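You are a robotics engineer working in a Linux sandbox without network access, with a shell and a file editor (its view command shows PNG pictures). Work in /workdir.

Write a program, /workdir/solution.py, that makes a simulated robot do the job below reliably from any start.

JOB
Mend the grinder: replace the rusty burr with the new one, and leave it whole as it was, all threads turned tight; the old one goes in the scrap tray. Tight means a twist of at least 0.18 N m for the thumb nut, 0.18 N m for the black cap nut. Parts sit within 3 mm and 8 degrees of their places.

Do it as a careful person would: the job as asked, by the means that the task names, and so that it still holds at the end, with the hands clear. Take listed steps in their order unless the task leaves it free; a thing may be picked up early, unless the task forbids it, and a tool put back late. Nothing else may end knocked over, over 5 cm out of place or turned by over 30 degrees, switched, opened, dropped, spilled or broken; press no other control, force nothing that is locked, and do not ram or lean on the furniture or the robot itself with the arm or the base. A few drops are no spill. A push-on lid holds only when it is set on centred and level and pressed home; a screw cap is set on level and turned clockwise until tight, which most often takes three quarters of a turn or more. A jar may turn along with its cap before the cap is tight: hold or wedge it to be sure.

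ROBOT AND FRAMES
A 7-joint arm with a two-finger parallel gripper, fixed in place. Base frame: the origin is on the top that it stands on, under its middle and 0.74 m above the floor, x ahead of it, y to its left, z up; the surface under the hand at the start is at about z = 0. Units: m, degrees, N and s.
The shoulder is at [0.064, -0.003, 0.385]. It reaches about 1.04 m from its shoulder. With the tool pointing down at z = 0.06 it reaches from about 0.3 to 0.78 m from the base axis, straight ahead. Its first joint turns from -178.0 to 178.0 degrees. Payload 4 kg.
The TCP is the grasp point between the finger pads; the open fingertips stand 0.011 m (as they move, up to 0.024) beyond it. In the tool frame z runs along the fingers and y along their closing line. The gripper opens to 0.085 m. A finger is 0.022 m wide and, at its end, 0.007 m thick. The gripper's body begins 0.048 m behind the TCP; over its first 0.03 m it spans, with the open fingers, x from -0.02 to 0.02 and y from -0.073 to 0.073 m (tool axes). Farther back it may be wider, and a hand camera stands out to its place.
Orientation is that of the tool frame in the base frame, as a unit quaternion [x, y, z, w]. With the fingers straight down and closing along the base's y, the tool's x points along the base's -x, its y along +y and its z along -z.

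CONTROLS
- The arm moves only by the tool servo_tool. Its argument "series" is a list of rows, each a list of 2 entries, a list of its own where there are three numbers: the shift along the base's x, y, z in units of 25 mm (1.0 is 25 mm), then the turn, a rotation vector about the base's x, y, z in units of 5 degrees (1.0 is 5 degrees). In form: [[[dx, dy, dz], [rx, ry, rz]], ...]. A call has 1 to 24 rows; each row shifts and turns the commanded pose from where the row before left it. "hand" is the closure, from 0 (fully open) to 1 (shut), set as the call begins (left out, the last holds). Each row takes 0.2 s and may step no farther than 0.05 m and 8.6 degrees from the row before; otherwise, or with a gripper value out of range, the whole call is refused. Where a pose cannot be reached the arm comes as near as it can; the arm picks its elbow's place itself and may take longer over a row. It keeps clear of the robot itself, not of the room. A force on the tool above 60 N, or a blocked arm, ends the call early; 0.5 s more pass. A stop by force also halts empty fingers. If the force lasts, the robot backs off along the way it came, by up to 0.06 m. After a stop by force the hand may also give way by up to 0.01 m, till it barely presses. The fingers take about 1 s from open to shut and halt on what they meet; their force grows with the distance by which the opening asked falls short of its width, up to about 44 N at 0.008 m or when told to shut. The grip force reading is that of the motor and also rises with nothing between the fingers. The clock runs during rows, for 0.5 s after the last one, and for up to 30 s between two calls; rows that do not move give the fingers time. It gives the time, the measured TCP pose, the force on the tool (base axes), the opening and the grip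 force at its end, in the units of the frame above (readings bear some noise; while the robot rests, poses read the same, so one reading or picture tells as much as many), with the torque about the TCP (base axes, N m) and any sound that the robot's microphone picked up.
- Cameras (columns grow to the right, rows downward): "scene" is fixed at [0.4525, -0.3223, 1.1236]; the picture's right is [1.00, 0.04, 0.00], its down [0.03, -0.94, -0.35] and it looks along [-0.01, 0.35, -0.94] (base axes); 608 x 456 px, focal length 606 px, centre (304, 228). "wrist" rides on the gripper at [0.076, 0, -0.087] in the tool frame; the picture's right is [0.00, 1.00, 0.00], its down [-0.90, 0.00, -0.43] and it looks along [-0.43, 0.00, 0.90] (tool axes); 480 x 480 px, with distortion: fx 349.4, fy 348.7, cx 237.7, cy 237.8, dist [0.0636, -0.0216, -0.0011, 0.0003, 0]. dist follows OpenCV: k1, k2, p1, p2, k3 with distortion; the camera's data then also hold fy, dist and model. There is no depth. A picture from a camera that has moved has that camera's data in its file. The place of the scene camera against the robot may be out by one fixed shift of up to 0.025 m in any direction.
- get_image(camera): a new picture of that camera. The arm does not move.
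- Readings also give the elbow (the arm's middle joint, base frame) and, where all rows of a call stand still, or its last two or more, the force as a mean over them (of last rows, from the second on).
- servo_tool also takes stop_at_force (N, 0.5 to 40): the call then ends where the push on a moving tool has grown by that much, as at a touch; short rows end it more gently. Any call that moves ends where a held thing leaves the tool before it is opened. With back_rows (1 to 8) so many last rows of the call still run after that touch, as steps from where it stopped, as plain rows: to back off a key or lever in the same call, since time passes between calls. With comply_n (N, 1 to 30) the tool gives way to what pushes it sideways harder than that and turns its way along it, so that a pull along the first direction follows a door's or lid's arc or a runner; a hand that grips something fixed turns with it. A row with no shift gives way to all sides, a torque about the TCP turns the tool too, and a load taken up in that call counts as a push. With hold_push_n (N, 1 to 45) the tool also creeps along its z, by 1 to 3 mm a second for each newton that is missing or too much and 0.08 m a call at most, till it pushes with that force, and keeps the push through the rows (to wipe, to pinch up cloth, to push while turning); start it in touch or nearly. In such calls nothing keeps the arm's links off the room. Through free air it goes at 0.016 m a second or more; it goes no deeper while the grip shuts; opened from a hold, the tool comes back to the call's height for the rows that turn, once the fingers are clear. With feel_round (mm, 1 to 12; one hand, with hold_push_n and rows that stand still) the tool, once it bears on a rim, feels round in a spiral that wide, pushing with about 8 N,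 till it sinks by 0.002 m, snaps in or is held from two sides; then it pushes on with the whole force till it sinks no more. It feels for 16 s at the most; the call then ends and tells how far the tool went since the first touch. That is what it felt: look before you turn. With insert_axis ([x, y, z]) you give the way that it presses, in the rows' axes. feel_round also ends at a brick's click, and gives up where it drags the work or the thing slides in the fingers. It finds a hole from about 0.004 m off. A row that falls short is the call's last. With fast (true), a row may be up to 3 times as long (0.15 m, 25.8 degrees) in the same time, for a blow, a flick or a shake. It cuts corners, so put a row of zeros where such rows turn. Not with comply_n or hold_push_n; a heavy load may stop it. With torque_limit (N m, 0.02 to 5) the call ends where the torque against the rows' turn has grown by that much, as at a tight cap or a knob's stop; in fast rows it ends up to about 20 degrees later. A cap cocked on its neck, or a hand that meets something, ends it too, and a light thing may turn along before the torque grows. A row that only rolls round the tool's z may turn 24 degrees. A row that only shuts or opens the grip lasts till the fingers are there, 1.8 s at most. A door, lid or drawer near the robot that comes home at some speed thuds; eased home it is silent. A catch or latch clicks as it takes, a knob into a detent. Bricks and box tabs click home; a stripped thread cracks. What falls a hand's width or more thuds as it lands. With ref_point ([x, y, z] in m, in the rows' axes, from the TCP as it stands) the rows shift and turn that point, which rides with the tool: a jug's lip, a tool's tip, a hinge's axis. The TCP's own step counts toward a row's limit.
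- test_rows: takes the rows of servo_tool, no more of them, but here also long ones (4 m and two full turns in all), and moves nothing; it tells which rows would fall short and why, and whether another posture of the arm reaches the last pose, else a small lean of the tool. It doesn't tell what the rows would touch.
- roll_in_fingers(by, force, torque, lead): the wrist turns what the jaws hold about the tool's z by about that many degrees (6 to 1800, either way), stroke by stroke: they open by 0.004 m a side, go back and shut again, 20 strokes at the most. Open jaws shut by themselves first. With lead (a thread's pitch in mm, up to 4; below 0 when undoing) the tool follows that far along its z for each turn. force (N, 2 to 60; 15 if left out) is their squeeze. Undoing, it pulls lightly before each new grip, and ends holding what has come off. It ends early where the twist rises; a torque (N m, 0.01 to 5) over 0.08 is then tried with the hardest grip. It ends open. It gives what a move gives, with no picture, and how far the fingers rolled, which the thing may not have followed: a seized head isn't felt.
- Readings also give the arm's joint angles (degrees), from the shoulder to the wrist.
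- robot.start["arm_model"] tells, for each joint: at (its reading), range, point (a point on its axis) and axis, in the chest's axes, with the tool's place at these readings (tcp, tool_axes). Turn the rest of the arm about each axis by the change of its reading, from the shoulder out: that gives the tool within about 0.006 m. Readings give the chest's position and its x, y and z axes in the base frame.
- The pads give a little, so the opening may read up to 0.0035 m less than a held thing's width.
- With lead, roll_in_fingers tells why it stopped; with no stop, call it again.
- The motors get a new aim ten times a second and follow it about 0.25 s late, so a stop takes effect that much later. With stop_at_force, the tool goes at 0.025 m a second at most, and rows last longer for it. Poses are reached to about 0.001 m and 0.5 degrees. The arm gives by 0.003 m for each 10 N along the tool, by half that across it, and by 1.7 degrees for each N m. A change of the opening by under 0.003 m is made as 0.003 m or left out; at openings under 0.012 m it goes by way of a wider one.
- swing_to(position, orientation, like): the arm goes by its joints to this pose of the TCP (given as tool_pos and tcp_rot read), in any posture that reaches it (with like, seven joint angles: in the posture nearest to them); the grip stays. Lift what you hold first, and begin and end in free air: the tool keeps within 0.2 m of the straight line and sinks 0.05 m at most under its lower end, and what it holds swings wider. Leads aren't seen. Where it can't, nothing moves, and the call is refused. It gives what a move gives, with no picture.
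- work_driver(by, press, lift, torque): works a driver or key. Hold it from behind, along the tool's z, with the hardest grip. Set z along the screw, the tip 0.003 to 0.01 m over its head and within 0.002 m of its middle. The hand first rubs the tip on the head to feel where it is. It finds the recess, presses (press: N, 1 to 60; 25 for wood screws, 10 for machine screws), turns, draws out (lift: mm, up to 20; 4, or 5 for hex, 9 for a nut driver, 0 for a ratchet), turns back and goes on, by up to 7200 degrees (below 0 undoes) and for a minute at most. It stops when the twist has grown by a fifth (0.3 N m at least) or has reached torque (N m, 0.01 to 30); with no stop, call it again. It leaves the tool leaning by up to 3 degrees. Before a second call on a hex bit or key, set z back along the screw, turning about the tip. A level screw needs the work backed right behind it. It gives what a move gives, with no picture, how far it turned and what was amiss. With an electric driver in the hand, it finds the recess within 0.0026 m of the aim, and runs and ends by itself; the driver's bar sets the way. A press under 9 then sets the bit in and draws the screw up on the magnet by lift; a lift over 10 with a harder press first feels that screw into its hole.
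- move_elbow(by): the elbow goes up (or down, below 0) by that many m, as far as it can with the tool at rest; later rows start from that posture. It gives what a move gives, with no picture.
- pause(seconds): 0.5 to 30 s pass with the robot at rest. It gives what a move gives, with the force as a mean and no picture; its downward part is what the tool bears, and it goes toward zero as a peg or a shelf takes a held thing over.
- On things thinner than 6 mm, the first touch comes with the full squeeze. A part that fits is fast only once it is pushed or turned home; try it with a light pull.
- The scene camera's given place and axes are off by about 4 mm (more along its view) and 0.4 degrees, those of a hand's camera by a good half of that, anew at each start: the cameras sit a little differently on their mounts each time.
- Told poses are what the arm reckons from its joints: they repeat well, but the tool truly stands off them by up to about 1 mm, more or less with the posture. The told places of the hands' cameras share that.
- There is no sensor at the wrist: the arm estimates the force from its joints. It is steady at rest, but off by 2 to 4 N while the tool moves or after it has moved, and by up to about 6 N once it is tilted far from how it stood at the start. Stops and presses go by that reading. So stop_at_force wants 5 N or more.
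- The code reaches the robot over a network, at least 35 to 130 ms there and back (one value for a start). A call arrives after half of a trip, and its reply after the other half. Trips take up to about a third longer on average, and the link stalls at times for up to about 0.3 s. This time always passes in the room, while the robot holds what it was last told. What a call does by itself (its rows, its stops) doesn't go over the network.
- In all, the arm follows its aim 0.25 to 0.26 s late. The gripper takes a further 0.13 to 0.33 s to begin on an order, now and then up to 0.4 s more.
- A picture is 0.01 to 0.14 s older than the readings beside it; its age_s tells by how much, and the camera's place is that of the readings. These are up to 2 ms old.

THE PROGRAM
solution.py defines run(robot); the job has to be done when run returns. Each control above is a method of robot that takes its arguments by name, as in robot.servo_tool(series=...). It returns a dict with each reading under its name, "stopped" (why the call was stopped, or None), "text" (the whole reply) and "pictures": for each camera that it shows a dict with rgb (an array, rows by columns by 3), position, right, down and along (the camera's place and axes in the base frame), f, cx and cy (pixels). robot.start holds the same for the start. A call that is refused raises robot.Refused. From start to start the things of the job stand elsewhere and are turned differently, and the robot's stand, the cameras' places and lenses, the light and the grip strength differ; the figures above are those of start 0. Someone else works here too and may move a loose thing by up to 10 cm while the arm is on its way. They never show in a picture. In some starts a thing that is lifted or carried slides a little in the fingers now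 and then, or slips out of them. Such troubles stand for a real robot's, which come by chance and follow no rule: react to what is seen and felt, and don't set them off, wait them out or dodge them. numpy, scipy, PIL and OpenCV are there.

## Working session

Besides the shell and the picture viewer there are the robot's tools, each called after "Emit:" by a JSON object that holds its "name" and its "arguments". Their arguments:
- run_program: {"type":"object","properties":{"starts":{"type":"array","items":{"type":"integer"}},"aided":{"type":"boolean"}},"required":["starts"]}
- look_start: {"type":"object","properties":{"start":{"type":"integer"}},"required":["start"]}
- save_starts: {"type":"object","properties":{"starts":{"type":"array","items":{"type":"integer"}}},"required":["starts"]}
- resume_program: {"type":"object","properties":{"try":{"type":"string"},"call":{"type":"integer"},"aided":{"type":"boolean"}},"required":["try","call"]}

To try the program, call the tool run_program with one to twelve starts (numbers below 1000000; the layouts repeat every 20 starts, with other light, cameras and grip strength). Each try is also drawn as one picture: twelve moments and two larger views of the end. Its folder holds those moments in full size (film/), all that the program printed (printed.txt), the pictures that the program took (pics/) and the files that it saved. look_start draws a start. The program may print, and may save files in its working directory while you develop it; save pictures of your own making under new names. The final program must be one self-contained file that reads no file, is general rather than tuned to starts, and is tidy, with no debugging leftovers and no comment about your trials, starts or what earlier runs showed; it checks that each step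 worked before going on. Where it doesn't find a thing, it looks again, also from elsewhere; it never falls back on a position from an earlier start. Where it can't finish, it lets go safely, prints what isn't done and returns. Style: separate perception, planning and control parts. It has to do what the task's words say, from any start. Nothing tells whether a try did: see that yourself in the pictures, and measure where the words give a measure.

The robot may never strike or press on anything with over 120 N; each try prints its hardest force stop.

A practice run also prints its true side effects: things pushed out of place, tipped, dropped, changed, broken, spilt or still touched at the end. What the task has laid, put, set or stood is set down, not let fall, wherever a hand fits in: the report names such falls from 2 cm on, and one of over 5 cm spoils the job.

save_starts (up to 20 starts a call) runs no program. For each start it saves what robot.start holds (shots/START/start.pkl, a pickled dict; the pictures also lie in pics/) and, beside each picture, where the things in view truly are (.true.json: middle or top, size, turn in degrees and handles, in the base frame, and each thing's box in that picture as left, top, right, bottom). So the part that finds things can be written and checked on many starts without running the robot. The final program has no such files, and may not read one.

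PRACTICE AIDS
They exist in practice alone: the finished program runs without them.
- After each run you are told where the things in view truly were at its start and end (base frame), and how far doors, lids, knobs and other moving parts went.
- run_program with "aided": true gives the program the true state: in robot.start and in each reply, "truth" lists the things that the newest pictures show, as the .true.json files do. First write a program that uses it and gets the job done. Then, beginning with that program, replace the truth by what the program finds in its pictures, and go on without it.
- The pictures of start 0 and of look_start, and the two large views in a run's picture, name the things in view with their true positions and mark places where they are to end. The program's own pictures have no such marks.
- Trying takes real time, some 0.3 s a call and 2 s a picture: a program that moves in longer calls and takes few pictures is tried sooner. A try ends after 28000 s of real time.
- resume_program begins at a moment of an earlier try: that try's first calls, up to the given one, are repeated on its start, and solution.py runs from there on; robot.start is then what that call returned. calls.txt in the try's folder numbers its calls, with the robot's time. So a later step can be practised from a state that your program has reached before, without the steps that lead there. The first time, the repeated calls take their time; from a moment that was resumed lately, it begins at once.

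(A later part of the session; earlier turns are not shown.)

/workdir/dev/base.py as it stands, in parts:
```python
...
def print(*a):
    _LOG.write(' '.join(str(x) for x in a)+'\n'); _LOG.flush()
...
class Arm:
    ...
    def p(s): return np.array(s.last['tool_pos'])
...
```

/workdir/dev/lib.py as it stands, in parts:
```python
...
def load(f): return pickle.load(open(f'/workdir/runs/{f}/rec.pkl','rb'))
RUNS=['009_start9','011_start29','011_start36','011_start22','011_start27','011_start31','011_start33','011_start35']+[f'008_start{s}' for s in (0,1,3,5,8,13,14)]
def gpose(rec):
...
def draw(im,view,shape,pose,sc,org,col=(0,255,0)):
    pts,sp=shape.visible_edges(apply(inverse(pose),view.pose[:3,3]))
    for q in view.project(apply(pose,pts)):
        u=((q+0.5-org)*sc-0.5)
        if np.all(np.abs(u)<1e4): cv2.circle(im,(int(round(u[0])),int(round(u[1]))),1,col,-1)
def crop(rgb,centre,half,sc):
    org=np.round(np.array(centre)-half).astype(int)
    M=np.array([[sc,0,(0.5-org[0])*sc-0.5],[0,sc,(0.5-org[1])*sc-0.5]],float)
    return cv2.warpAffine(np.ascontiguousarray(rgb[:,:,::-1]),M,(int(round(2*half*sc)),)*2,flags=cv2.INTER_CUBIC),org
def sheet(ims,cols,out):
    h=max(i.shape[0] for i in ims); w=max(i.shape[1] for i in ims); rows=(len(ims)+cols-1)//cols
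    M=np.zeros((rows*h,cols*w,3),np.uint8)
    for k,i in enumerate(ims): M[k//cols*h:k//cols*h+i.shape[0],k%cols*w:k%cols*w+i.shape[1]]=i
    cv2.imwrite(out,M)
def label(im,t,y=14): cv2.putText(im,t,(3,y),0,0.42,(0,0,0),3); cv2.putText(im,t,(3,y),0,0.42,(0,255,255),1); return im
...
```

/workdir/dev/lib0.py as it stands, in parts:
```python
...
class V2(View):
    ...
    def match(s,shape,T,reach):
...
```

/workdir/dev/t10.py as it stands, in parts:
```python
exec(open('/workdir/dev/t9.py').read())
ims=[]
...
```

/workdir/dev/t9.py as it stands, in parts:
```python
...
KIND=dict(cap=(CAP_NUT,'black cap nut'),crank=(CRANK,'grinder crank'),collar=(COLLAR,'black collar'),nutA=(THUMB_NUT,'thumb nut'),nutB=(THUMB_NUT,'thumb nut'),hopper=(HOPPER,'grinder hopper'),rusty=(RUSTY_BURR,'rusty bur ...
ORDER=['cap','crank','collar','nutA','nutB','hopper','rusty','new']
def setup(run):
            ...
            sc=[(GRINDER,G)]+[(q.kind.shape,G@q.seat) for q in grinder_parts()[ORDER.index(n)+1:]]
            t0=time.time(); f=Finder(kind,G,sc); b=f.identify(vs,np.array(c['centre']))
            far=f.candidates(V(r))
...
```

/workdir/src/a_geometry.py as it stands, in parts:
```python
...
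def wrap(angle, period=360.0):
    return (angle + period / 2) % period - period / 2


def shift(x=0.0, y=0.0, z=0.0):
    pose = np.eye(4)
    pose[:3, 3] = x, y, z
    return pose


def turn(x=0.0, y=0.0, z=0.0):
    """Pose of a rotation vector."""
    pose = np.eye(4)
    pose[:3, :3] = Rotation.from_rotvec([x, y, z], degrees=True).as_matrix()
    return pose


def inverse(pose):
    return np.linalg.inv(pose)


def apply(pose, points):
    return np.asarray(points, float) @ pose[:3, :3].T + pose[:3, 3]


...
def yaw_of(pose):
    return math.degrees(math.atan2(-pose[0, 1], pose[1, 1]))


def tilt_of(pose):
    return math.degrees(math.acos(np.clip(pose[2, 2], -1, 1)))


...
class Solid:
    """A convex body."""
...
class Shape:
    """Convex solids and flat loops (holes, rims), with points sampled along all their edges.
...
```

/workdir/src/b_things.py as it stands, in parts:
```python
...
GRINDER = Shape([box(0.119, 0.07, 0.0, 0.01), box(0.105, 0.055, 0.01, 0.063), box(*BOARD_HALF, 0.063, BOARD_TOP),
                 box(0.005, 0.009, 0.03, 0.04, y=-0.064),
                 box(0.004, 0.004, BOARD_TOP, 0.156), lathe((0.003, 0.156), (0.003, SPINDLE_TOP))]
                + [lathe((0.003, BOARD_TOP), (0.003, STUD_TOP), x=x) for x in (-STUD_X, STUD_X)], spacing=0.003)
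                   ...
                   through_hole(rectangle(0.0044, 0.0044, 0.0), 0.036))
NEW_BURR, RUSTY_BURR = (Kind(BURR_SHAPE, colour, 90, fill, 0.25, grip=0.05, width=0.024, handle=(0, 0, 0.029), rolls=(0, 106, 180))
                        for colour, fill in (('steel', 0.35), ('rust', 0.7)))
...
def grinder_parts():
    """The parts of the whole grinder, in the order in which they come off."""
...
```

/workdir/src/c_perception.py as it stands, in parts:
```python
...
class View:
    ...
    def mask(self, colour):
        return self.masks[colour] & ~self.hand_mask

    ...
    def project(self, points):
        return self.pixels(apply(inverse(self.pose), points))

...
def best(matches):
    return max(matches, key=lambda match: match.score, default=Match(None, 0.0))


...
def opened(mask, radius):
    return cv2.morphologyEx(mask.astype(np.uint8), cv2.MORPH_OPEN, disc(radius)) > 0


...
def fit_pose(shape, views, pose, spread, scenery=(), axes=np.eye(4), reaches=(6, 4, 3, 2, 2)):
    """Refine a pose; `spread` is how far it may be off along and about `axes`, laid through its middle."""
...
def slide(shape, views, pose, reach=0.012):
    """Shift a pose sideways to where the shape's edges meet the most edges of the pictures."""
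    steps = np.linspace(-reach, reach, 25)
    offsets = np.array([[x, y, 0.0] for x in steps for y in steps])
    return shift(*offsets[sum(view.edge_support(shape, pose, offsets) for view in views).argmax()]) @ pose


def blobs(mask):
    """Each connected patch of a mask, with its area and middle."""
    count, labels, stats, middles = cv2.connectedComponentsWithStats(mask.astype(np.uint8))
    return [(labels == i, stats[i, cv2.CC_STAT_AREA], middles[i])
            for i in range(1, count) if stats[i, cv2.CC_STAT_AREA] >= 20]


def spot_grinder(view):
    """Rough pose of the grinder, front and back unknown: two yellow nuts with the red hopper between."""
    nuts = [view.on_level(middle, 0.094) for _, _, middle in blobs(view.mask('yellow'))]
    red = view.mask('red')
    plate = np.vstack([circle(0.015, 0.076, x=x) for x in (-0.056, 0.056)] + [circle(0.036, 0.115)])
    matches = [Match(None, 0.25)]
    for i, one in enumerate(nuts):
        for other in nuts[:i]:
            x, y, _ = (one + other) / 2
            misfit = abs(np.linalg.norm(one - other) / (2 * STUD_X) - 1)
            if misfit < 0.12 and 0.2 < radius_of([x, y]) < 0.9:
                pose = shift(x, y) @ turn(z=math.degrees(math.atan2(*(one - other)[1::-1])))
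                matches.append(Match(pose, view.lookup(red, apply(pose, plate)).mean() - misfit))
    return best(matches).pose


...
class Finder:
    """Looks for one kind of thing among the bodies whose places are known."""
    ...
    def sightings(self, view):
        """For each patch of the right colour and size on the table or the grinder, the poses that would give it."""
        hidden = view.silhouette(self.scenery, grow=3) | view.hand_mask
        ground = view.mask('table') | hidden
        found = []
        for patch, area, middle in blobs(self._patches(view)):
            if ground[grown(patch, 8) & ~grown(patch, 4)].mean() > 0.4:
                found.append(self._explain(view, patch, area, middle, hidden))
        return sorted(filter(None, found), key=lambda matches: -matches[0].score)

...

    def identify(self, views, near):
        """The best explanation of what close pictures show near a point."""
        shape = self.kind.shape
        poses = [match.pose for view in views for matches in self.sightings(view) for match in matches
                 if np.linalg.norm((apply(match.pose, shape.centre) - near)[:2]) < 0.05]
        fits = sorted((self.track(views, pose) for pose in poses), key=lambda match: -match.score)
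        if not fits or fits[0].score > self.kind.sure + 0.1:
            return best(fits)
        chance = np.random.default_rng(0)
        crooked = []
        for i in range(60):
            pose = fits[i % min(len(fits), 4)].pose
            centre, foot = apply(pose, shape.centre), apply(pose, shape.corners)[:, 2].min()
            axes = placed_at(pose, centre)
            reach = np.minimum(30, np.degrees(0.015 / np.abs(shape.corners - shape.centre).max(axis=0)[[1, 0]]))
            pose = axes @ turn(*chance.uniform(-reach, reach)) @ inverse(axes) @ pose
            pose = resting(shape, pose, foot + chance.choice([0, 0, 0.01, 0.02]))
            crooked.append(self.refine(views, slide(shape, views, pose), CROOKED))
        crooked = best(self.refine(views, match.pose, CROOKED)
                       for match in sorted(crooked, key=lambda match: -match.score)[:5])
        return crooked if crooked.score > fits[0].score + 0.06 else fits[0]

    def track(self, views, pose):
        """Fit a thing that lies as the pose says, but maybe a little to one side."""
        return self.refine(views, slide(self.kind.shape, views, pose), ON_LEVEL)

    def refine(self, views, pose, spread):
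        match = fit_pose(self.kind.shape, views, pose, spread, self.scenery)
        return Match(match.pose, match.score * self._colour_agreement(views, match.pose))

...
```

View /workdir/v/b.png

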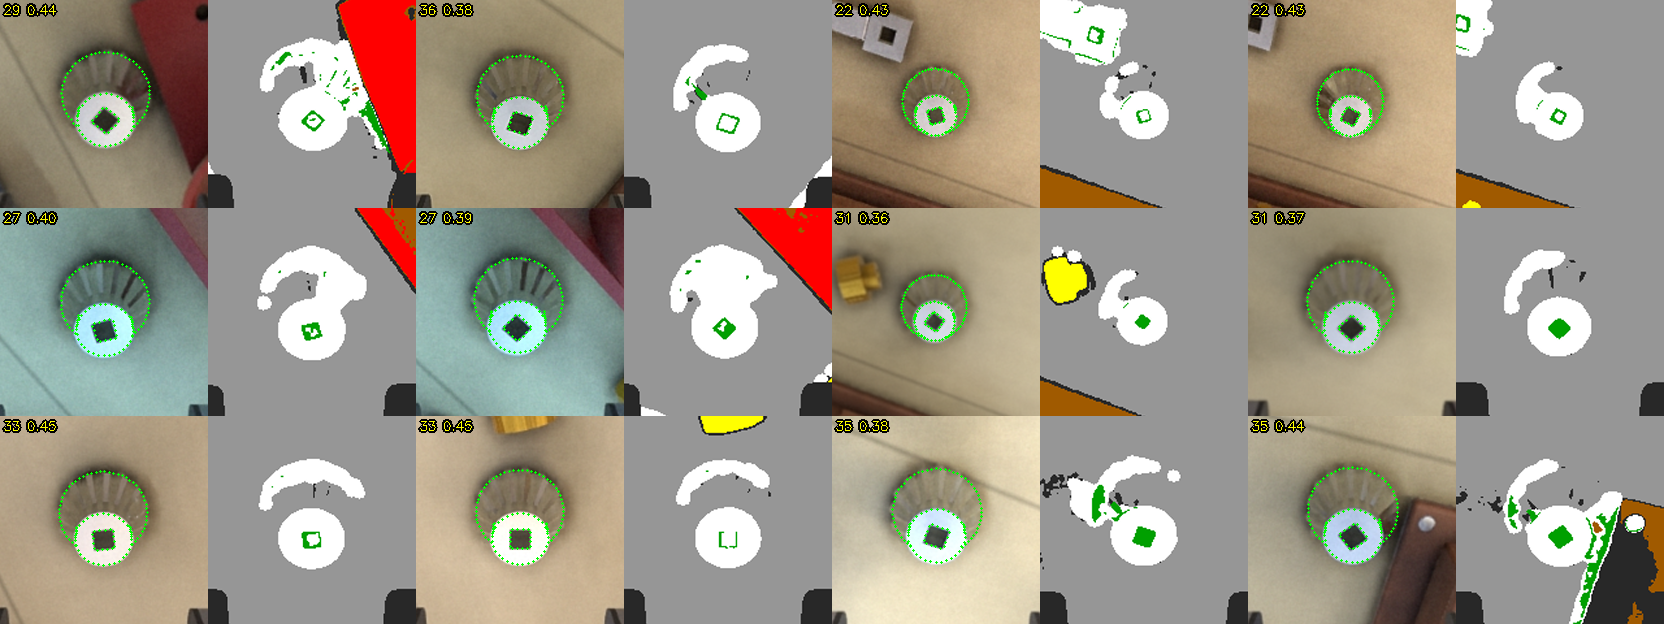

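```bash
cd /workdir && python3 - <<'E'
s=open('src/c_perception.py').read()
s=s.replace('''        for patch, area, middle in blobs(self._patches(view)):
''','''        for patch, area, middle in blobs(self._patches(view), split=7):
''')
a=s.index('def blobs(mask):'); b=s.index('def spot_grinder')
s=s[:a]+'''def blobs(mask, split=0):
    """Each patch of a mask with its area and middle; also the lumps of a patch that are thicker than `split`."""
    count, labels, stats, middles = cv2.connectedComponentsWithStats(mask.astype(np.uint8))
    areas = stats[:, cv2.CC_STAT_AREA]
    found = [(labels == i, areas[i], middles[i]) for i in range(1, count) if areas[i] >= 20]
    lumps = blobs(opened(mask, split)) if split else []
    return found + [lump for lump in lumps if lump[1] < 0.6 * areas[labels[lump[0]][0]]]


'''+s[b:]
s=s.replace('''    def identify(self, views, near):
        """The best explanation of what close pictures show near a point."""
        shape = self.kind.shape
        poses = [match.pose for view in views for matches in self.sightings(view) for match in matches
                 if np.linalg.norm((apply(match.pose, shape.centre) - near)[:2]) < 0.05]
''','''    def identify(self, views, guess):
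        """The best explanation of what close pictures show near a guessed pose."""
        shape = self.kind.shape
        near = apply(guess, shape.centre)
        poses = [match.pose for view in views for matches in self.sightings(view) for match in matches
                 if np.linalg.norm((apply(match.pose, shape.centre) - near)[:2]) < 0.05]
        poses.append(slide(shape, views, guess, reach=0.03))
''').replace('''        if not fits or fits[0].score > self.kind.sure + 0.1:
            return best(fits)
''','''        if not 0.1 < fits[0].score < self.kind.sure + 0.08:
            return fits[0]
''')
s=s.replace('''    steps = np.linspace(-reach, reach, 25)
    offsets = np.array([[x, y, 0.0] for x in steps for y in steps])
''','''    steps = np.arange(-reach, reach + 0.0005, 0.001)
    offsets = np.stack(np.meshgrid(steps, steps, 0.0), axis=-1).reshape(-1, 3)
''')
open('src/c_perception.py','w').write(s)
s=open('src/b_things.py').read()
s=s.replace("fill, 0.25,","fill, 0.28,")
open('src/b_things.py','w').write(s)
s=open('dev/t9.py').read()
s=s.replace("f.identify(vs,np.array(c['centre']))","f.identify(vs,shift(*(np.array(c['centre'])-kind.shape.centre+[0.01,-0.01,0])[:2]))").replace(".identify(vs,np.array(c['centre']))",".identify(vs,shift(*c['centre'][:2]))")
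open('dev/t9.py','w').write(s)
E
cat > dev/t11.py <<'E'
exec(open('/workdir/dev/t9.py').read())
rec,G0,m,corr,V=setup('009_start9'); G=m.pose
print(m.score,(G-G0)[:3,3]*1e3,corr[:3,3]*1e3)
KIND['burr']=KIND['new']
P=grinder_parts(); seat=dict(zip(ORDER,[p.seat for p in P]+[P[-1].seat])); seat['burr']=seat['new']
ims=[]
def on(n,fit):
    k=ORDER.index('rusty' if n in('burr','new') else n)
    return [(GRINDER,G)]+[(q.kind.shape,G@q.seat) for q in P[k+1:]]
for i,r in enumerate(rec):
    if '_' not in r[0]: continue
    what,n=r[0].split('_')
    if n not in KIND or what not in('held','carry','grip','hover','done','over','parked','fetch'): continue
    kind,name=KIND[n]; v=V(r); sc=on(n,0)
    T=[t for t in r[2] if t['name']==name]
    c=min(T,key=lambda t:np.linalg.norm(np.subtract(t['centre'],v.tool[:3,3])[:2]))
    yaw=c['yaw']-(90 if n=='crank' else 0)
    f=Finder(kind,G,sc); extra=''
    if what in('held','carry','grip','hover'):
        p0=shift(*(v.tool[:3,3]-[0,0,kind.grip]))@turn(z=yaw+3)
        b=fit_pose(kind.shape,[v],p0,(0.002,0.002,0.003,3,3,5),[]); b2=f.refine([v],p0,(0.002,0.002,0.003,3,3,5))
        h=inverse(v.tool)@b.pose; extra=f'inhand {apply(h,[0,0,0])*1e3} {b2.score:.2f}'
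        if what=='hover':
            whole=Shape([Solid(apply(inverse(G)@p,s.corners)) for sh,p in sc for s in sh.solids],[apply(inverse(G)@p,l) for sh,p in sc for l in sh.loops],spacing=0.003)
            g=fit_pose(whole,[v],G,(0.002,0.002,0.0003,0.1,0.1,0.3),[(kind.shape,b.pose)],reaches=(4,3,2,2))
            extra+=f' grinder {g.score:.2f} {(g.pose-G)[:3,3]*1e3} {wrap(yaw_of(g.pose)-yaw_of(G)):.2f}'
    elif what in('done','over'):
        b=f.refine([v],G@seat[n],(0.0007,0.0007,0.004,5,5,6)); extra=f'seat {apply(inverse(G@seat[n])@b.pose,[0,0,0])*1e3}'
    else:
        b=f.track([v],shift(*(np.array(c['centre'])-apply(turn(z=yaw),kind.shape.centre)+[0.004,0.003,0])[:2])@turn(z=yaw+5))
    print(f"{r[0]:14s}{b.score:.2f}",(apply(b.pose,kind.shape.centre)-c['centre']-(G-G0)[:3,3])*1e3,'tilt',round(tilt_of(b.pose),1),c['tilt'],'dyaw',round(wrap(yaw_of(b.pose)-yaw,kind.symmetry),1) if kind.symmetry else '',extra)
    if what in('hover','done'):
        h=130 if n in('crank','hopper') else 75
        im,org=crop(r[1]['rgb'],v.project(apply(b.pose,[kind.shape.centre]))[0],h,150/h); draw(im,v,kind.shape,b.pose,150/h,org); ims.append(label(im,f'{r[0]} {b.score:.2f}'))
sheet(ims,6,'v/b.png')
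E
python3 dev/t11.py & python3 dev/t9.py 35 31 | grep new | cut -c1-120; wait
```

```text
0.530985000987732 [-0.31 -0.51 -0.06] [-0.62  1.54 -2.59]
held_cap      0.56 [0.75 1.05 2.1 ] tilt 3.6 0 dyaw  inhand [ 2.14 -0.25 25.98] 0.56
carry_cap     0.68 [1.04 1.13 1.4 ] tilt 3.2 0 dyaw  inhand [ 2.24 -0.37 25.81] 0.68
parked_cap    0.48 [0.16 0.1  0.64] tilt 1.2 0 dyaw  
over_crank    0.37 [-0.82  1.56  6.09] tilt 5.0 12 dyaw 0.1 seat [ 0.6  -0.47  3.97]
held_crank    0.31 [0.07 3.15 8.28] tilt 1.3 12 dyaw 0.5 inhand [ 0.69 -0.4  22.8 ] 0.29
carry_crank   0.28 [0.54 4.34 7.72] tilt 3.2 17 dyaw 1.0 inhand [ 1.43 -0.49 24.64] 0.28
parked_crank  0.64 [-0.    0.38  0.48] tilt 1.3 0 dyaw 0.2 
over_collar   0.56 [-0.13  0.61  1.18] tilt 0.1 0 dyaw  seat [ 0.13 -0.59  1.18]
held_collar   0.48 [0.37 1.08 1.42] tilt 0.2 0 dyaw  inhand [ 0.21 -0.13 23.56] 0.45
carry_collar  0.57 [-0.15  1.24  1.56] tilt 0.3 0 dyaw  inhand [ 0.1  -0.17 23.88] 0.49
parked_collar 0.56 [0.07 1.17 0.89] tilt 0.5 0 dyaw  
over_nutA     0.65 [0.45 0.75 2.11] tilt 1.2 0 dyaw  seat [-0.25 -0.62  2.11]
held_nutA     0.60 [0.6  0.59 1.78] tilt 1.3 0 dyaw  inhand [ 0.5   0.03 32.82] 0.60
carry_nutA    0.62 [0.46 1.42 1.21] tilt 0.8 0 dyaw  inhand [ 0.9  -0.1  32.53] 0.62
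parked_nutA   0.55 [ 0.32 -0.    0.51] tilt 0.6 0 dyaw  
over_nutB     0.65 [0.77 0.54 1.66] tilt 1.4 0 dyaw  seat [-0.67 -0.31  1.66]
held_nutB     0.55 [0.56 0.15 1.53] tilt 2.7 1 dyaw  inhand [ 0.73  0.09 33.13] 0.48
carry_nutB    0.60 [0.76 1.51 2.76] tilt 1.8 1 dyaw  inhand [ 1.73  0.23 32.31] 0.59
parked_nutB   0.53 [-0.16  0.52  0.56] tilt 0.3 0 dyaw  
over_hopper   0.65 [-0.07  0.27 -0.61] tilt 0.4 0 dyaw 0.1 seat [ 0.26 -0.23 -0.6 ]
held_hopper   0.48 [ 0.26 -0.25 -0.46] tilt 0.4 0 dyaw 0.0 inhand [ 0.68 -0.28 70.17] 0.50
carry_hopper  0.50 [-0.01  0.01 -0.78] tilt 0.4 0 dyaw 0.1 inhand [ 0.83 -0.26 69.93] 0.50
parked_hopper 0.56 [0.49 0.78 0.04] tilt 0.1 0 dyaw 0.1 
over_rusty    0.45 [0.56 0.3  1.02] tilt 1.3 0 dyaw 0.2 seat [-0.35  0.04  1.03]
held_rusty    0.40 [2.62 1.46 4.49] tilt 1.4 0 dyaw 0.8 inhand [ 2.72 -0.28 45.04] 0.45
grip_burr     0.58 [-1.43  1.97  3.65] tilt 1.8 0 dyaw -0.1 inhand [ 2.11 -0.32 46.29] 0.58
hover_burr    0.48 [0.84 0.11 2.34] tilt 3.2 0 dyaw 0.1 inhand [ 0.52  0.33 47.27] 0.48 grinder 0.60 [-0.87 -0.13 -0.79] 0.05
done_burr     0.47 [-0.14 -0.08  2.44] tilt 3.2 0 dyaw -0.9 seat [0.07 0.46 2.47]
fetch_hopper  0.57 [-0.22  0.45 -0.28] tilt 0.2 0 dyaw 0.1 
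grip_hopper   0.51 [ 0.15  0.71 -0.38] tilt 0.4 0 dyaw 0.1 inhand [ 0.51 -0.04 69.27] 0.51
hover_hopper  0.47 [ 0.1  -0.32 -0.52] tilt 0.5 0 dyaw 0.0 inhand [ 0.33 -0.12 69.63] 0.47 grinder 0.70 [-0.78 -0.06 -0.75] 0.08
done_hopper   0.64 [ 0.04  0.9  -0.43] tilt 0.4 0 dyaw 0.1 seat [-0.85 -0.87 -0.43]
fetch_nutA    0.55 [0.28 0.37 0.49] tilt 0.2 0 dyaw  
grip_nutA     0.56 [-0.16  1.21  1.7 ] tilt 1.1 0 dyaw  inhand [ 1.14 -0.01 32.16] 0.56
hover_nutA    0.59 [-0.77  0.46  2.2 ] tilt 0.7 0 dyaw  inhand [ 1.32  0.01 32.12] 0.52 grinder 0.44 [-0.21 -0.09 -0.87] -0.18
fetch_nutB    0.53 [-0.42  0.49  0.57] tilt 0.3 0 dyaw  
grip_nutB     0.54 [0.6  1.35 2.19] tilt 1.0 0 dyaw  inhand [ 1.69  0.12 32.85] 0.54
hover_nutB    0.65 [-0.6   1.29  1.79] tilt 1.0 0 dyaw  inhand [ 1.69 -0.04 32.79] 0.65 grinder 0.39 [ 0.79  0.46 -0.55] 0.01
fetch_collar  0.57 [-0.08  0.58  0.7 ] tilt 0.6 0 dyaw  
grip_collar   0.50 [0.03 1.34 0.96] tilt 0.5 0 dyaw  inhand [-0.36 -0.15 24.45] 0.46
hover_collar  0.49 [0.18 0.16 0.88] tilt 0.7 0 dyaw  inhand [-0.19 -0.08 24.26] 0.46 grinder 0.57 [ 0.1  -0.07 -0.88] -0.08
done_collar   0.49 [0.1  0.45 0.92] tilt 0.2 0 dyaw  seat [-0.09 -0.48  0.92]
fetch_crank   0.63 [-0.1  -0.47  0.24] tilt 1.1 0 dyaw 0.3 
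grip_crank    0.57 [-0.49 -1.27 -0.78] tilt 2.4 0 dyaw 0.2 inhand [-2.47 -0.17 26.42] 0.57
hover_crank   0.57 [ 0.24 -0.4  -0.93] tilt 1.1 0 dyaw 0.3 inhand [-1.03 -0.02 25.06] 0.57 grinder 0.49 [ 0.13 -0.02 -0.55] 0.10
done_crank    0.35 [-0.25  2.32  7.94] tilt 2.3 13 dyaw 0.2 seat [-0.27 -0.01  3.26]
fetch_cap     0.51 [0.37 0.16 0.63] tilt 1.2 0 dyaw  
grip_cap      0.62 [0.78 1.09 2.13] tilt 2.8 0 dyaw  inhand [ 1.83 -0.13 26.17] 0.62
hover_cap     0.67 [-1.29  0.77  2.07] tilt 3.3 1 dyaw  inhand [ 1.99 -0.25 26.05] 0.66 grinder 0.52 [ 0.14 -0.29 -0.54] 0.10
   new 0.38 rival 0.05 [-0.3  -0.17  1.53] tilt 2 0 yaw 93 93.0 4.7 [(0.28, 152), (0.27, 140), (0.21, 10), (0.18, 142), 
   new 0.44 rival 0.1 [-0.17 -0.49  1.67] tilt 1 0 yaw 51 51.0 4.0 [(0.34, 158), (0.32, 5), (0.19, 130), (0.17, 144), (0
   new 0.36 rival 0.05 [-0.69 -1.12  0.41] tilt 1 0 yaw -13 75.0 8.8 [(0.29, 216), (0.29, 420), (0.26, 414), (0.21, 142)
   new 0.37 rival 0.02 [-0.68 -0.66  0.68] tilt 0 0 yaw 70 71.0 4.9 [(0.29, 421), (0.27, 207), (0.26, 232), (0.22, 426),
```

```bash
cd /workdir && python3 - <<'E'
import pickle,numpy as np
st=pickle.load(open('shots/15/start.pkl','rb'))
m=st['arm_model']
print(type(m)); 
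for k,v in (m.items() if isinstance(m,dict) else enumerate(m)): print(k,v)
print(st['text'][:900])
E
grep -h -i "reach\|fall short" runs/*/log.txt runs/*/printed.txt 2>/dev/null | sort | uniq -c | sort -rn | head -20 | cut -c1-330
```

```text
<class 'dict'>
at [16.35, 30.58, 49.93, 80.63, -23.42, 79.41, -146.22]
range [[-175.0, 175.0], [-126.0, 126.0], [-175.0, 175.0], [2.0, 145.0], [-175.0, 175.0], [-117.0, 117.0], [-175.0, 175.0]]
point [[0.06, 0.0, -0.1283], [0.0615, -0.0052, 0.0], [0.166, 0.0189, 0.1812], [0.2716, 0.0541, 0.3598], [0.4447, -0.0548, 0.3192], [0.5313, -0.1126, 0.2998], [0.5317, -0.1124, 0.1324]]
axis [[0.0, 0.0, 1.0], [-0.2816, 0.9595, 0.0], [-0.4882, -0.1433, -0.8609], [0.4509, 0.8032, -0.3893], [-0.8168, 0.5472, 0.1829], [0.5568, 0.8306, 0.0015], [-0.0017, -0.0007, 1.0]]
slides [False, False, False, False, False, False, False]
tcp [0.5319, -0.1123, -0.0097]
tool_axes [[-1.0, 0.0009, -0.0017], [0.0009, 1.0, 0.0007], [0.0017, 0.0007, -1.0]]
time: 0.0
tool_pos: [0.5319, -0.1121, 0.375]
tcp_rot: [0.001, 1.0, 0.0, 0.001]
contact_force: [0.0, 0.0, 0.0]
wrist_torque: [0.0, 0.0, 0.0]
finger_gap: 0.0853
grasp_force: 0.1
joint angles: [16.4, 30.6, 49.9, 80.6, -23.4, 79.4, -146.2]
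elbow: [0.2719, 0.0542, 0.7451]
chest position: [0.0, 0.0001, 0.3848]
chest axes: [[1.0, -0.0002, 0.0], [0.0002, 1.0, 0.0], [0.0, 0.0, 1.0]]
      3 every row is in reach
      1 would fall short: row 1, 2 (row 1: joint 4 at its end (1 is at the shoulder); short by 0.032 m and 0.0 degrees; no clear posture reaches the last pose from here; it does with the tool turned by [3.0, -15.0, 0.0] degrees about the base axes)
      1     >> out of reach, approached as far as the arm can: row 3 (row 3: joint 4 at its end (1 is at the shoulder); short by 0.029 m and 0.0 degrees)
```

```bash
cd /workdir && sed -n 1,27p dev/e10.py | cut -c1-220; sed -n 91,130p dev/e10.py | cut -c1-220; cat runs/009_start9/log.txt | grep -v TRUE | cut -c1-200 | sed -n 45,110p
```

```text
def run(robot):
    a=Arm(robot); rec=[]
    try: job(a,robot,rec)
    except Exception as e:
        import traceback; print(traceback.format_exc())
    pickle.dump(rec,open('rec.pkl','wb'))
def job(a,robot,rec):
    T={t['name']:t for t in robot.start['truth']}
    G=np.array(T['grinder hopper']['centre'][:2]); yaw=T['grinder hopper']['yaw']
    c,s=math.cos(math.radians(yaw)),math.sin(math.radians(yaw))
    W=lambda x,y: G+np.array([c*x-s*y,s*x+c*y])
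    az=lambda p: math.degrees(math.atan2(p[1],p[0]-0.06))
    def near(h,p,per=360): return az(p)+(h-az(p)+per/2)%per-per/2
    rng=np.random.default_rng(int(robot.start['pictures']['wrist']['rgb'].sum()))
    GEOM=abs(T['new burr']['centre'][0]-0.087)<0.02 or abs(T['new burr']['centre'][0]-0.354)<0.01
    print('GEOM',GEOM)
    def pic(tag,names=(),cam='wrist'):
        p=a.pic(names,cam); rec.append((tag,p,a.truth,{k:a.last[k] for k in ('tool_pos','tcp_rot','finger_gap','joint angles')}))
    def go(xy,z,h=None,**k):
        xy=np.array(xy[:2])
        if h is not None:
            d=near(h,xy)-near(heading(a.cR),a.cp)
            if abs(d)>150: a.move([*(a.cp[:2]+xy)/2,z],down(heading(a.cR)+d/2))
        a.move([*xy,z],None if h is None else down(h),**k)
    def up(z,**k): a.move([*a.cp[:2],z],**k)
    def tilt(h,t): return down(h)@Rot.from_euler('y',t,degrees=True).as_matrix()
    busy=[(np.array(T['new burr']['centre'][:2]),0.06),(np.array(T['bmill scrap']['top'][:2]),0.09)]
        a.servo([Z,Z,Z],hand=hand(gap)); up(0.22); a.move([*P[n],0.22],down(h)); views(n)
    up(0.45); a.swing([*G,0.32],az(G)); pic('mid')
    for dh in (-100,100,0): go(G,0.23,az(G)+dh); pic('cal')
    go(G,0.22,az(G),hand=hand(0.04)); up(0.184,step=0.02); pic('at_cap'); unscrew(G,150); pic('held_cap',['cap'])
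    put('cap',near(yaw,P['cap'],180),0.028,0.045,0.215)
    hc=yaw-90
    up(0.22); go(G,0.22,hc,hand=hand(0.045)); pic('over_crank',['crank']); up(0.1695,step=0.02); a.servo([Z],hand=1); pic('held_crank',['crank'])
    up(0.205,step=0.02); put('crank',near(yaw,P['crank'],180),0.0255,0.045,0.215)
    up(0.22); go(G,0.21,az(G),hand=hand(0.05)); pic('over_collar'); up(0.156,step=0.02); a.servo([Z],hand=1); pic('held_collar')
    put('collar',near(yaw,P['collar'],180),0.026,0.055,0.215)
    N={'nutA':W(-0.085,0),'nutB':W(0.085,0)}
    for n,xy in N.items():
        up(0.21); go(xy,0.21,az(xy),hand=hand(0.036)); up(0.16); pic('over_'+n); up(0.110,step=0.02); unscrew(xy,150); pic('held_'+n)
        up(0.17,step=0.02); put(n,near(yaw,P[n],180),0.034,0.045,0.21)
    hh=near(yaw,G,180)
    up(0.22); go(G,0.21,hh,hand=hand(0.034)); pic('over_hopper'); up(0.140,step=0.004,stop_at_force=8); a.servo([Z],hand=1); pic('held_hopper',['hopper'])
    zh=a.p[2]
    put('hopper',hh,zh-0.07,0.034,zh+0.11)
    up(0.22); go(G,0.21,az(G),hand=hand(0.04)); pic('over_rusty'); up(0.120,step=0.004,stop_at_force=8); a.servo([Z],hand=1); pic('held_rusty')
    put('rusty',near(yaw,P['rusty'],180),0.05,0.05,0.235)
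    seen.clear(); go(T['new burr']['centre'],0.22,az(T['new burr']['centre'])); views('new'); seen.clear(); q=where('new')
    go(q,0.2,az(q),hand=hand(0.045)); up(0.05,step=0.02); a.servo([Z],hand=1); pic('held_new'); P['new']=q[:2]; seen.clear()
    if not GEOM: put('new',near(yaw,q,180),0.05,0.05,0.2)
    else:
        a.servo([Z],hand=hand(0.045)); up(0.24); go(G,0.24,near(yaw-90,G))
        R=tilt(near(yaw-90,G),-42)
        if R[2,0]>0: R=tilt(near(yaw-90,G),42)
        eye=np.array([*G,0.125])+0.19*(-(R@CAM_R[:,2])); p=eye-R@CAM_P
        a.move([*p[:2],0.24],R); a.move(p,hand=0); pic('side_spindle'); up(0.24); a.move([*G,0.24],down(near(yaw-90,G)))
        q=W(0,-0.17); go(q,0.24,near(yaw,q,180))
        for g in (0.0852,0.06,0.045,0.034,0.025,0.012,0): a.servo([Z,Z],hand=hand(g)); pic('fingers')
in9 dz -5.4 t607.6 p[0.5853, 0.2894, 0.1135] e[-0.5, -0.8, 0.1] h-76.5 F[-1.2, -4.5, 0.5] T[-0.05, -0.01, 0.2] gap 0.0248 38.4 J3,7 52.7,-73.2
in10 dz -5.5 t616.5 p[0.5857, 0.2902, 0.1134] e[0.0, 0.0, 0.0] h35.2 F[0.1, 0.2, 1.0] T[0.03, -0.07, -0.2] gap 0.0264 38.7 J3,7 -0.6,6.3
    >> stopped in row 8: the torque grew by the amount asked; the commanded pose is now the measured one
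rollin t633.9 p[0.584, 0.2888, 0.1137] e[0.0, 0.0, 0.0] h42.6 F[-0.4, 0.0, 0.4] T[0.14, -0.06, -0.16] gap 0.0404 0.0 J3,7 -2.7,12.1
    >> fingers rolled: 22.0
    >> strokes: 2
    >> stopped: the twist at the wrist rose to the torque asked for
got nutB t643.5 p[0.3002, 0.5004, 0.035] e[0.3, -0.1, 0.3] h64.2 F[-0.9, -0.7, 0.6] T[0.2, -0.14, -0.07] gap 0.0264 39.0 J3,7 -6.6,-7.1
on stud t656.5 p[0.4156, 0.2895, 0.117] e[0.0, 0.0, 0.0] h144.0 F[0.0, -0.9, 0.3] T[0.13, 0.14, 0.05] gap 0.0264 39.0 J3,7 -25.0,78.0
    >> stopped in row 17: the force on the tool changed by as much as was asked; the commanded pose now lies on the row's line, as far along as the tool got
in0 dz -0.8 t660.3 p[0.4153, 0.2894, 0.1162] e[-0.3, -0.1, 0.7] h-66.2 F[-1.6, -1.6, 3.6] T[-0.05, -0.06, 0.21] gap 0.0248 38.7 J3,7 31.5,-72.0
in1 dz -1.1 t669.3 p[0.4152, 0.2902, 0.1159] e[-0.4, 0.7, 1.9] h-65.5 F[-2.4, -0.9, 6.0] T[0.33, -0.05, 0.08] gap 0.0268 38.5 J3,7 31.3,-71.8
in2 dz -1.7 t681.8 p[0.4147, 0.2906, 0.1153] e[-0.9, 1.1, 0.9] h-65.6 F[-3.3, -0.1, 2.7] T[0.05, -0.23, -0.12] gap 0.0268 39.3 J3,7 31.3,-72.2
in3 dz -2.3 t691.0 p[0.415, 0.2901, 0.1147] e[-0.6, 0.6, 0.8] h-65.8 F[-3.1, -0.3, 4.0] T[0.16, 0.02, -0.11] gap 0.0248 38.5 J3,7 28.1,-74.6
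in4 dz -2.9 t700.1 p[0.415, 0.2907, 0.1141] e[-0.6, 1.2, 0.7] h-65.9 F[-2.8, -0.7, 4.6] T[0.22, 0.17, -0.01] gap 0.0268 39.0 J3,7 27.8,-75.7
in5 dz -3.6 t709.3 p[0.4149, 0.2901, 0.1134] e[-0.7, 0.6, 1.2] h-65.7 F[-3.3, 0.8, 2.7] T[-0.07, 0.11, -0.04] gap 0.0268 38.6 J3,7 28.0,-74.5
in6 dz -3.8 t719.6 p[0.4149, 0.2902, 0.1132] e[-0.7, 0.7, 0.8] h-65.9 F[-2.6, 0.6, 3.2] T[0.1, 0.09, 0.01] gap 0.0248 38.3 J3,7 28.5,-74.8
in7 dz -4.4 t731.7 p[0.4149, 0.2902, 0.1126] e[-0.7, 0.7, 1.2] h-65.7 F[-4.0, 0.2, 3.4] T[0.04, 0.03, -0.08] gap 0.0268 39.0 J3,7 28.8,-74.1
in8 dz -4.6 t742.2 p[0.4149, 0.2904, 0.1124] e[-0.7, 0.9, 0.6] h-65.6 F[-3.1, 0.8, 4.7] T[-0.01, 0.07, 0.04] gap 0.0268 38.7 J3,7 29.0,-74.0
in9 dz -5.3 t752.4 p[0.4151, 0.2898, 0.1117] e[-0.5, 0.3, 0.5] h-65.7 F[-0.8, -1.1, 3.8] T[-0.22, -0.02, 0.03] gap 0.0248 38.6 J3,7 30.9,-71.6
in10 dz -6.0 t761.2 p[0.4156, 0.2898, 0.111] e[0.0, 0.0, 0.0] h9.1 F[-1.3, 0.2, 1.0] T[0.11, 0.04, -0.23] gap 0.0248 39.1 J3,7 9.0,-19.4
    >> stopped in row 9: the torque grew by the amount asked; the commanded pose is now the measured one
step0 t762.6 p[0.4157, 0.2898, 0.111] e[0.1, 0.0, 0.0] h8.3 F[-0.6, 0.0, 0.6] T[-0.05, -0.05, 0.58] gap 0.0248 38.8 J3,7 9.2,-20.0
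step1 t763.8 p[0.4156, 0.2897, 0.111] e[0.0, -0.1, 0.0] h6.5 F[-0.6, -0.8, 0.5] T[0.0, 0.17, 0.5] gap 0.0252 38.7 J3,7 9.6,-21.3
step2 t765.0 p[0.4156, 0.2897, 0.111] e[0.0, -0.1, 0.0] h4.5 F[-0.7, 0.3, 2.6] T[-0.11, 0.29, 0.25] gap 0.0252 38.7 J3,7 10.1,-22.7
step3 t766.3 p[0.4156, 0.2897, 0.111] e[0.0, -0.1, 0.0] h2.5 F[-1.2, 0.2, 2.4] T[0.09, 0.18, 0.3] gap 0.0252 39.2 J3,7 10.6,-24.1
step4 t767.5 p[0.4156, 0.2897, 0.1109] e[0.0, -0.1, -0.1] h0.6 F[0.0, 0.9, 1.3] T[-0.09, -0.19, 0.47] gap 0.0252 38.4 J3,7 11.0,-25.4
step5 t768.7 p[0.4156, 0.2897, 0.1109] e[0.0, -0.1, -0.1] h-1.5 F[0.2, 0.4, 1.1] T[-0.13, -0.01, 0.58] gap 0.0256 38.4 J3,7 11.6,-26.9
step6 t769.9 p[0.4156, 0.2896, 0.1109] e[0.0, -0.2, -0.1] h-3.6 F[0.0, 0.4, 1.5] T[0.11, 0.01, 0.46] gap 0.026 39.0 J3,7 12.1,-28.4
step7 t771.2 p[0.4156, 0.2896, 0.1109] e[0.0, -0.2, -0.1] h-5.6 F[-0.5, 0.3, 3.0] T[-0.27, 0.19, 0.19] gap 0.026 38.7 J3,7 12.6,-29.8
step8 t772.4 p[0.4156, 0.2896, 0.1109] e[0.0, -0.2, -0.1] h-7.8 F[0.6, 1.1, 1.1] T[-0.24, 0.14, 0.53] gap 0.0264 38.7 J3,7 13.1,-31.3
step9 t773.6 p[0.4156, 0.2896, 0.1108] e[0.0, -0.2, -0.2] h-9.9 F[-0.9, 0.6, 2.6] T[-0.37, 0.24, 0.1] gap 0.0264 38.6 J3,7 13.6,-32.9
step10 t774.9 p[0.4157, 0.2896, 0.1108] e[0.1, -0.2, -0.2] h-11.9 F[-0.5, 0.4, 1.2] T[0.18, -0.16, 0.37] gap 0.0264 39.0 J3,7 14.1,-34.3
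step11 t776.1 p[0.4157, 0.2896, 0.1108] e[0.1, -0.2, -0.2] h-13.8 F[-1.2, 0.2, 2.2] T[-0.37, -0.1, 0.27] gap 0.0268 39.2 J3,7 14.6,-35.6
step12 t777.4 p[0.4155, 0.2896, 0.1108] e[-0.1, -0.2, -0.2] h-15.7 F[-1.5, -0.1, 1.6] T[0.12, -0.07, 0.16] gap 0.0268 39.1 J3,7 15.1,-37.1
step13 t778.6 p[0.4157, 0.2895, 0.1108] e[0.1, -0.3, -0.2] h-18.1 F[-0.9, 0.2, 2.5] T[-0.14, 0.09, 0.11] gap 0.0268 38.6 J3,7 15.7,-38.7
step14 t779.8 p[0.4157, 0.2895, 0.1107] e[0.1, -0.3, -0.3] h-20.0 F[-0.3, 0.4, 1.3] T[0.04, -0.1, 0.1] gap 0.0268 39.0 J3,7 16.1,-40.0
step15 t781.1 p[0.4157, 0.2895, 0.1107] e[0.1, -0.3, -0.3] h-21.8 F[-0.6, -0.5, 1.7] T[0.15, 0.09, 0.06] gap 0.0268 38.5 J3,7 16.5,-41.4
got collar t792.1 p[0.3707, 0.5003, 0.0257] e[0.3, 0.4, 0.3] h58.7 F[-0.4, -0.1, 1.1] T[0.02, 0.08, 0.06] gap 0.0329 38.3 J3,7 0.6,1.2
collar t807.0 p[0.5009, 0.2905, 0.1557] e[0.0, 0.0, 0.0] h33.9 F[-0.5, 0.3, 1.3] T[-0.15, -0.13, 0.09] gap 0.0329 39.0 J3,7 5.6,4.9
    >> stopped in row 7: the force on the tool changed by as much as was asked; the commanded pose now lies on the row's line, as far along as the tool got
got crank t816.7 p[0.2201, 0.4901, 0.0241] e[0.2, -0.1, 0.1] h90.2 F[-0.7, 0.2, 2.1] T[-0.1, 0.03, 0.03] gap 0.024 38.9 J3,7 -6.0,10.3
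crank t830.5 p[0.5005, 0.2905, 0.1679] e[0.0, 0.0, 0.0] h90.0 F[-1.6, -0.4, 1.5] T[0.13, 0.0, 0.16] gap 0.024 38.6 J3,7 -9.7,49.4
    >> stopped in row 22: the force on the tool changed by as much as was asked; the commanded pose now lies on the row's line, as far along as the tool got
got cap t839.9 p[0.3606, 0.4207, 0.0283] e[0.5, 0.2, 0.3] h54.6 F[-1.8, -0.4, 1.6] T[-0.06, -0.12, 0.13] gap 0.0268 38.5 J3,7 -1.5,-1.3
on stud t852.2 p[0.5005, 0.2908, 0.1925] e[0.0, 0.0, 0.0] h138.4 F[-0.6, -1.3, 1.8] T[0.01, -0.01, 0.22] gap 0.0268 39.0 J3,7 -23.7,89.3
    >> stopped in row 12: the force on the tool changed by as much as was asked; the commanded pose now lies on the row's line, as far along as the tool got
in0 dz -3.0 t856.3 p[0.5, 0.2898, 0.1895] e[-0.5, -1.0, -1.5] h-71.9 F[-1.4, -4.4, -5.6] T[0.18, -0.07, -0.02] gap 0.0268 38.7 J3,7 61.1,-66.2
in1 dz -3.7 t866.3 p[0.5001, 0.2896, 0.1888] e[-0.4, -1.2, 0.9] h-71.6 F[-4.3, -4.9, 3.0] T[0.15, -0.32, 0.05] gap 0.0264 38.7 J3,7 57.6,-67.6
in2 dz -4.0 t876.5 p[0.5001, 0.2899, 0.1885] e[-0.4, -0.9, 0.7] h-71.6 F[-5.1, -3.5, 1.5] T[0.18, -0.14, 0.04] gap 0.0268 38.4 J3,7 57.4,-67.7
in3 dz -4.4 t889.5 p[0.5004, 0.2888, 0.1881] e[-0.1, -2.0, 0.9] h-71.6 F[-2.7, -4.9, 4.2] T[0.2, 0.06, -0.02] gap 0.0264 38.8 J3,7 59.1,-66.8
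in4 dz -4.3 t900.5 p[0.5001, 0.2897, 0.1882] e[-0.4, -1.1, 1.3] h-72.0 F[-3.6, -4.1, 5.2] T[0.05, 0.0, -0.03] gap 0.0264 38.5 J3,7 58.8,-67.5
in5 dz -4.4 t910.2 p[0.5003, 0.2893, 0.1881] e[-0.2, -1.5, 1.0] h-71.8 F[-3.2, -4.2, 3.0] T[0.24, -0.23, 0.02] gap 0.0268 38.8 J3,7 56.9,-68.1
in6 dz -4.9 t920.0 p[0.5001, 0.2895, 0.1876] e[-0.4, -1.3, 1.1] h-71.8 F[-3.7, -3.8, 3.3] T[-0.06, -0.26, 0.17] gap 0.0264 38.6 J3,7 56.8,-68.1
in7 dz -4.9 t931.5 p[0.5002, 0.2896, 0.1876] e[-0.3, -1.2, 0.7] h-71.6 F[-3.7, -3.6, 2.2] T[-0.05, -0.39, 0.11] gap 0.0264 39.0 J3,7 56.6,-68.0
in8 dz -5.4 t941.2 p[0.5001, 0.2899, 0.1871] e[-0.4, -0.9, -0.3] h-72.0 F[-3.7, -3.2, 1.1] T[-0.01, -0.28, 0.19] gap 0.0268 38.9 J3,7 56.6,-68.2
in9 dz -6.1 t951.5 p[0.5003, 0.2895, 0.1864] e[-0.2, -1.3, 0.7] h-72.0 F[-4.3, -4.1, 3.4] T[0.12, -0.15, 0.0] gap 0.0264 38.6 J3,7 56.5,-68.7
in10 dz -5.7 t960.6 p[0.5003, 0.2899, 0.1868] e[0.0, 0.0, 0.0] h63.2 F[-2.1, 0.5, 1.3] T[-0.19, 0.02, -0.08] gap 0.0264 38.7 J3,7 -2.0,29.1
    >> stopped in row 6: the torque grew by the amount asked; the commanded pose is now the measured one
rollin t972.5 p[0.5003, 0.2898, 0.1859] e[0.0, 0.0, 0.0] h-6.3 F[0.4, -0.3, 0.6] T[0.04, 0.13, 0.21] gap 0.0391 0.0 J3,7 9.5,-32.9
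    >> fingers rolled: 80.0
    >> strokes: 2
```

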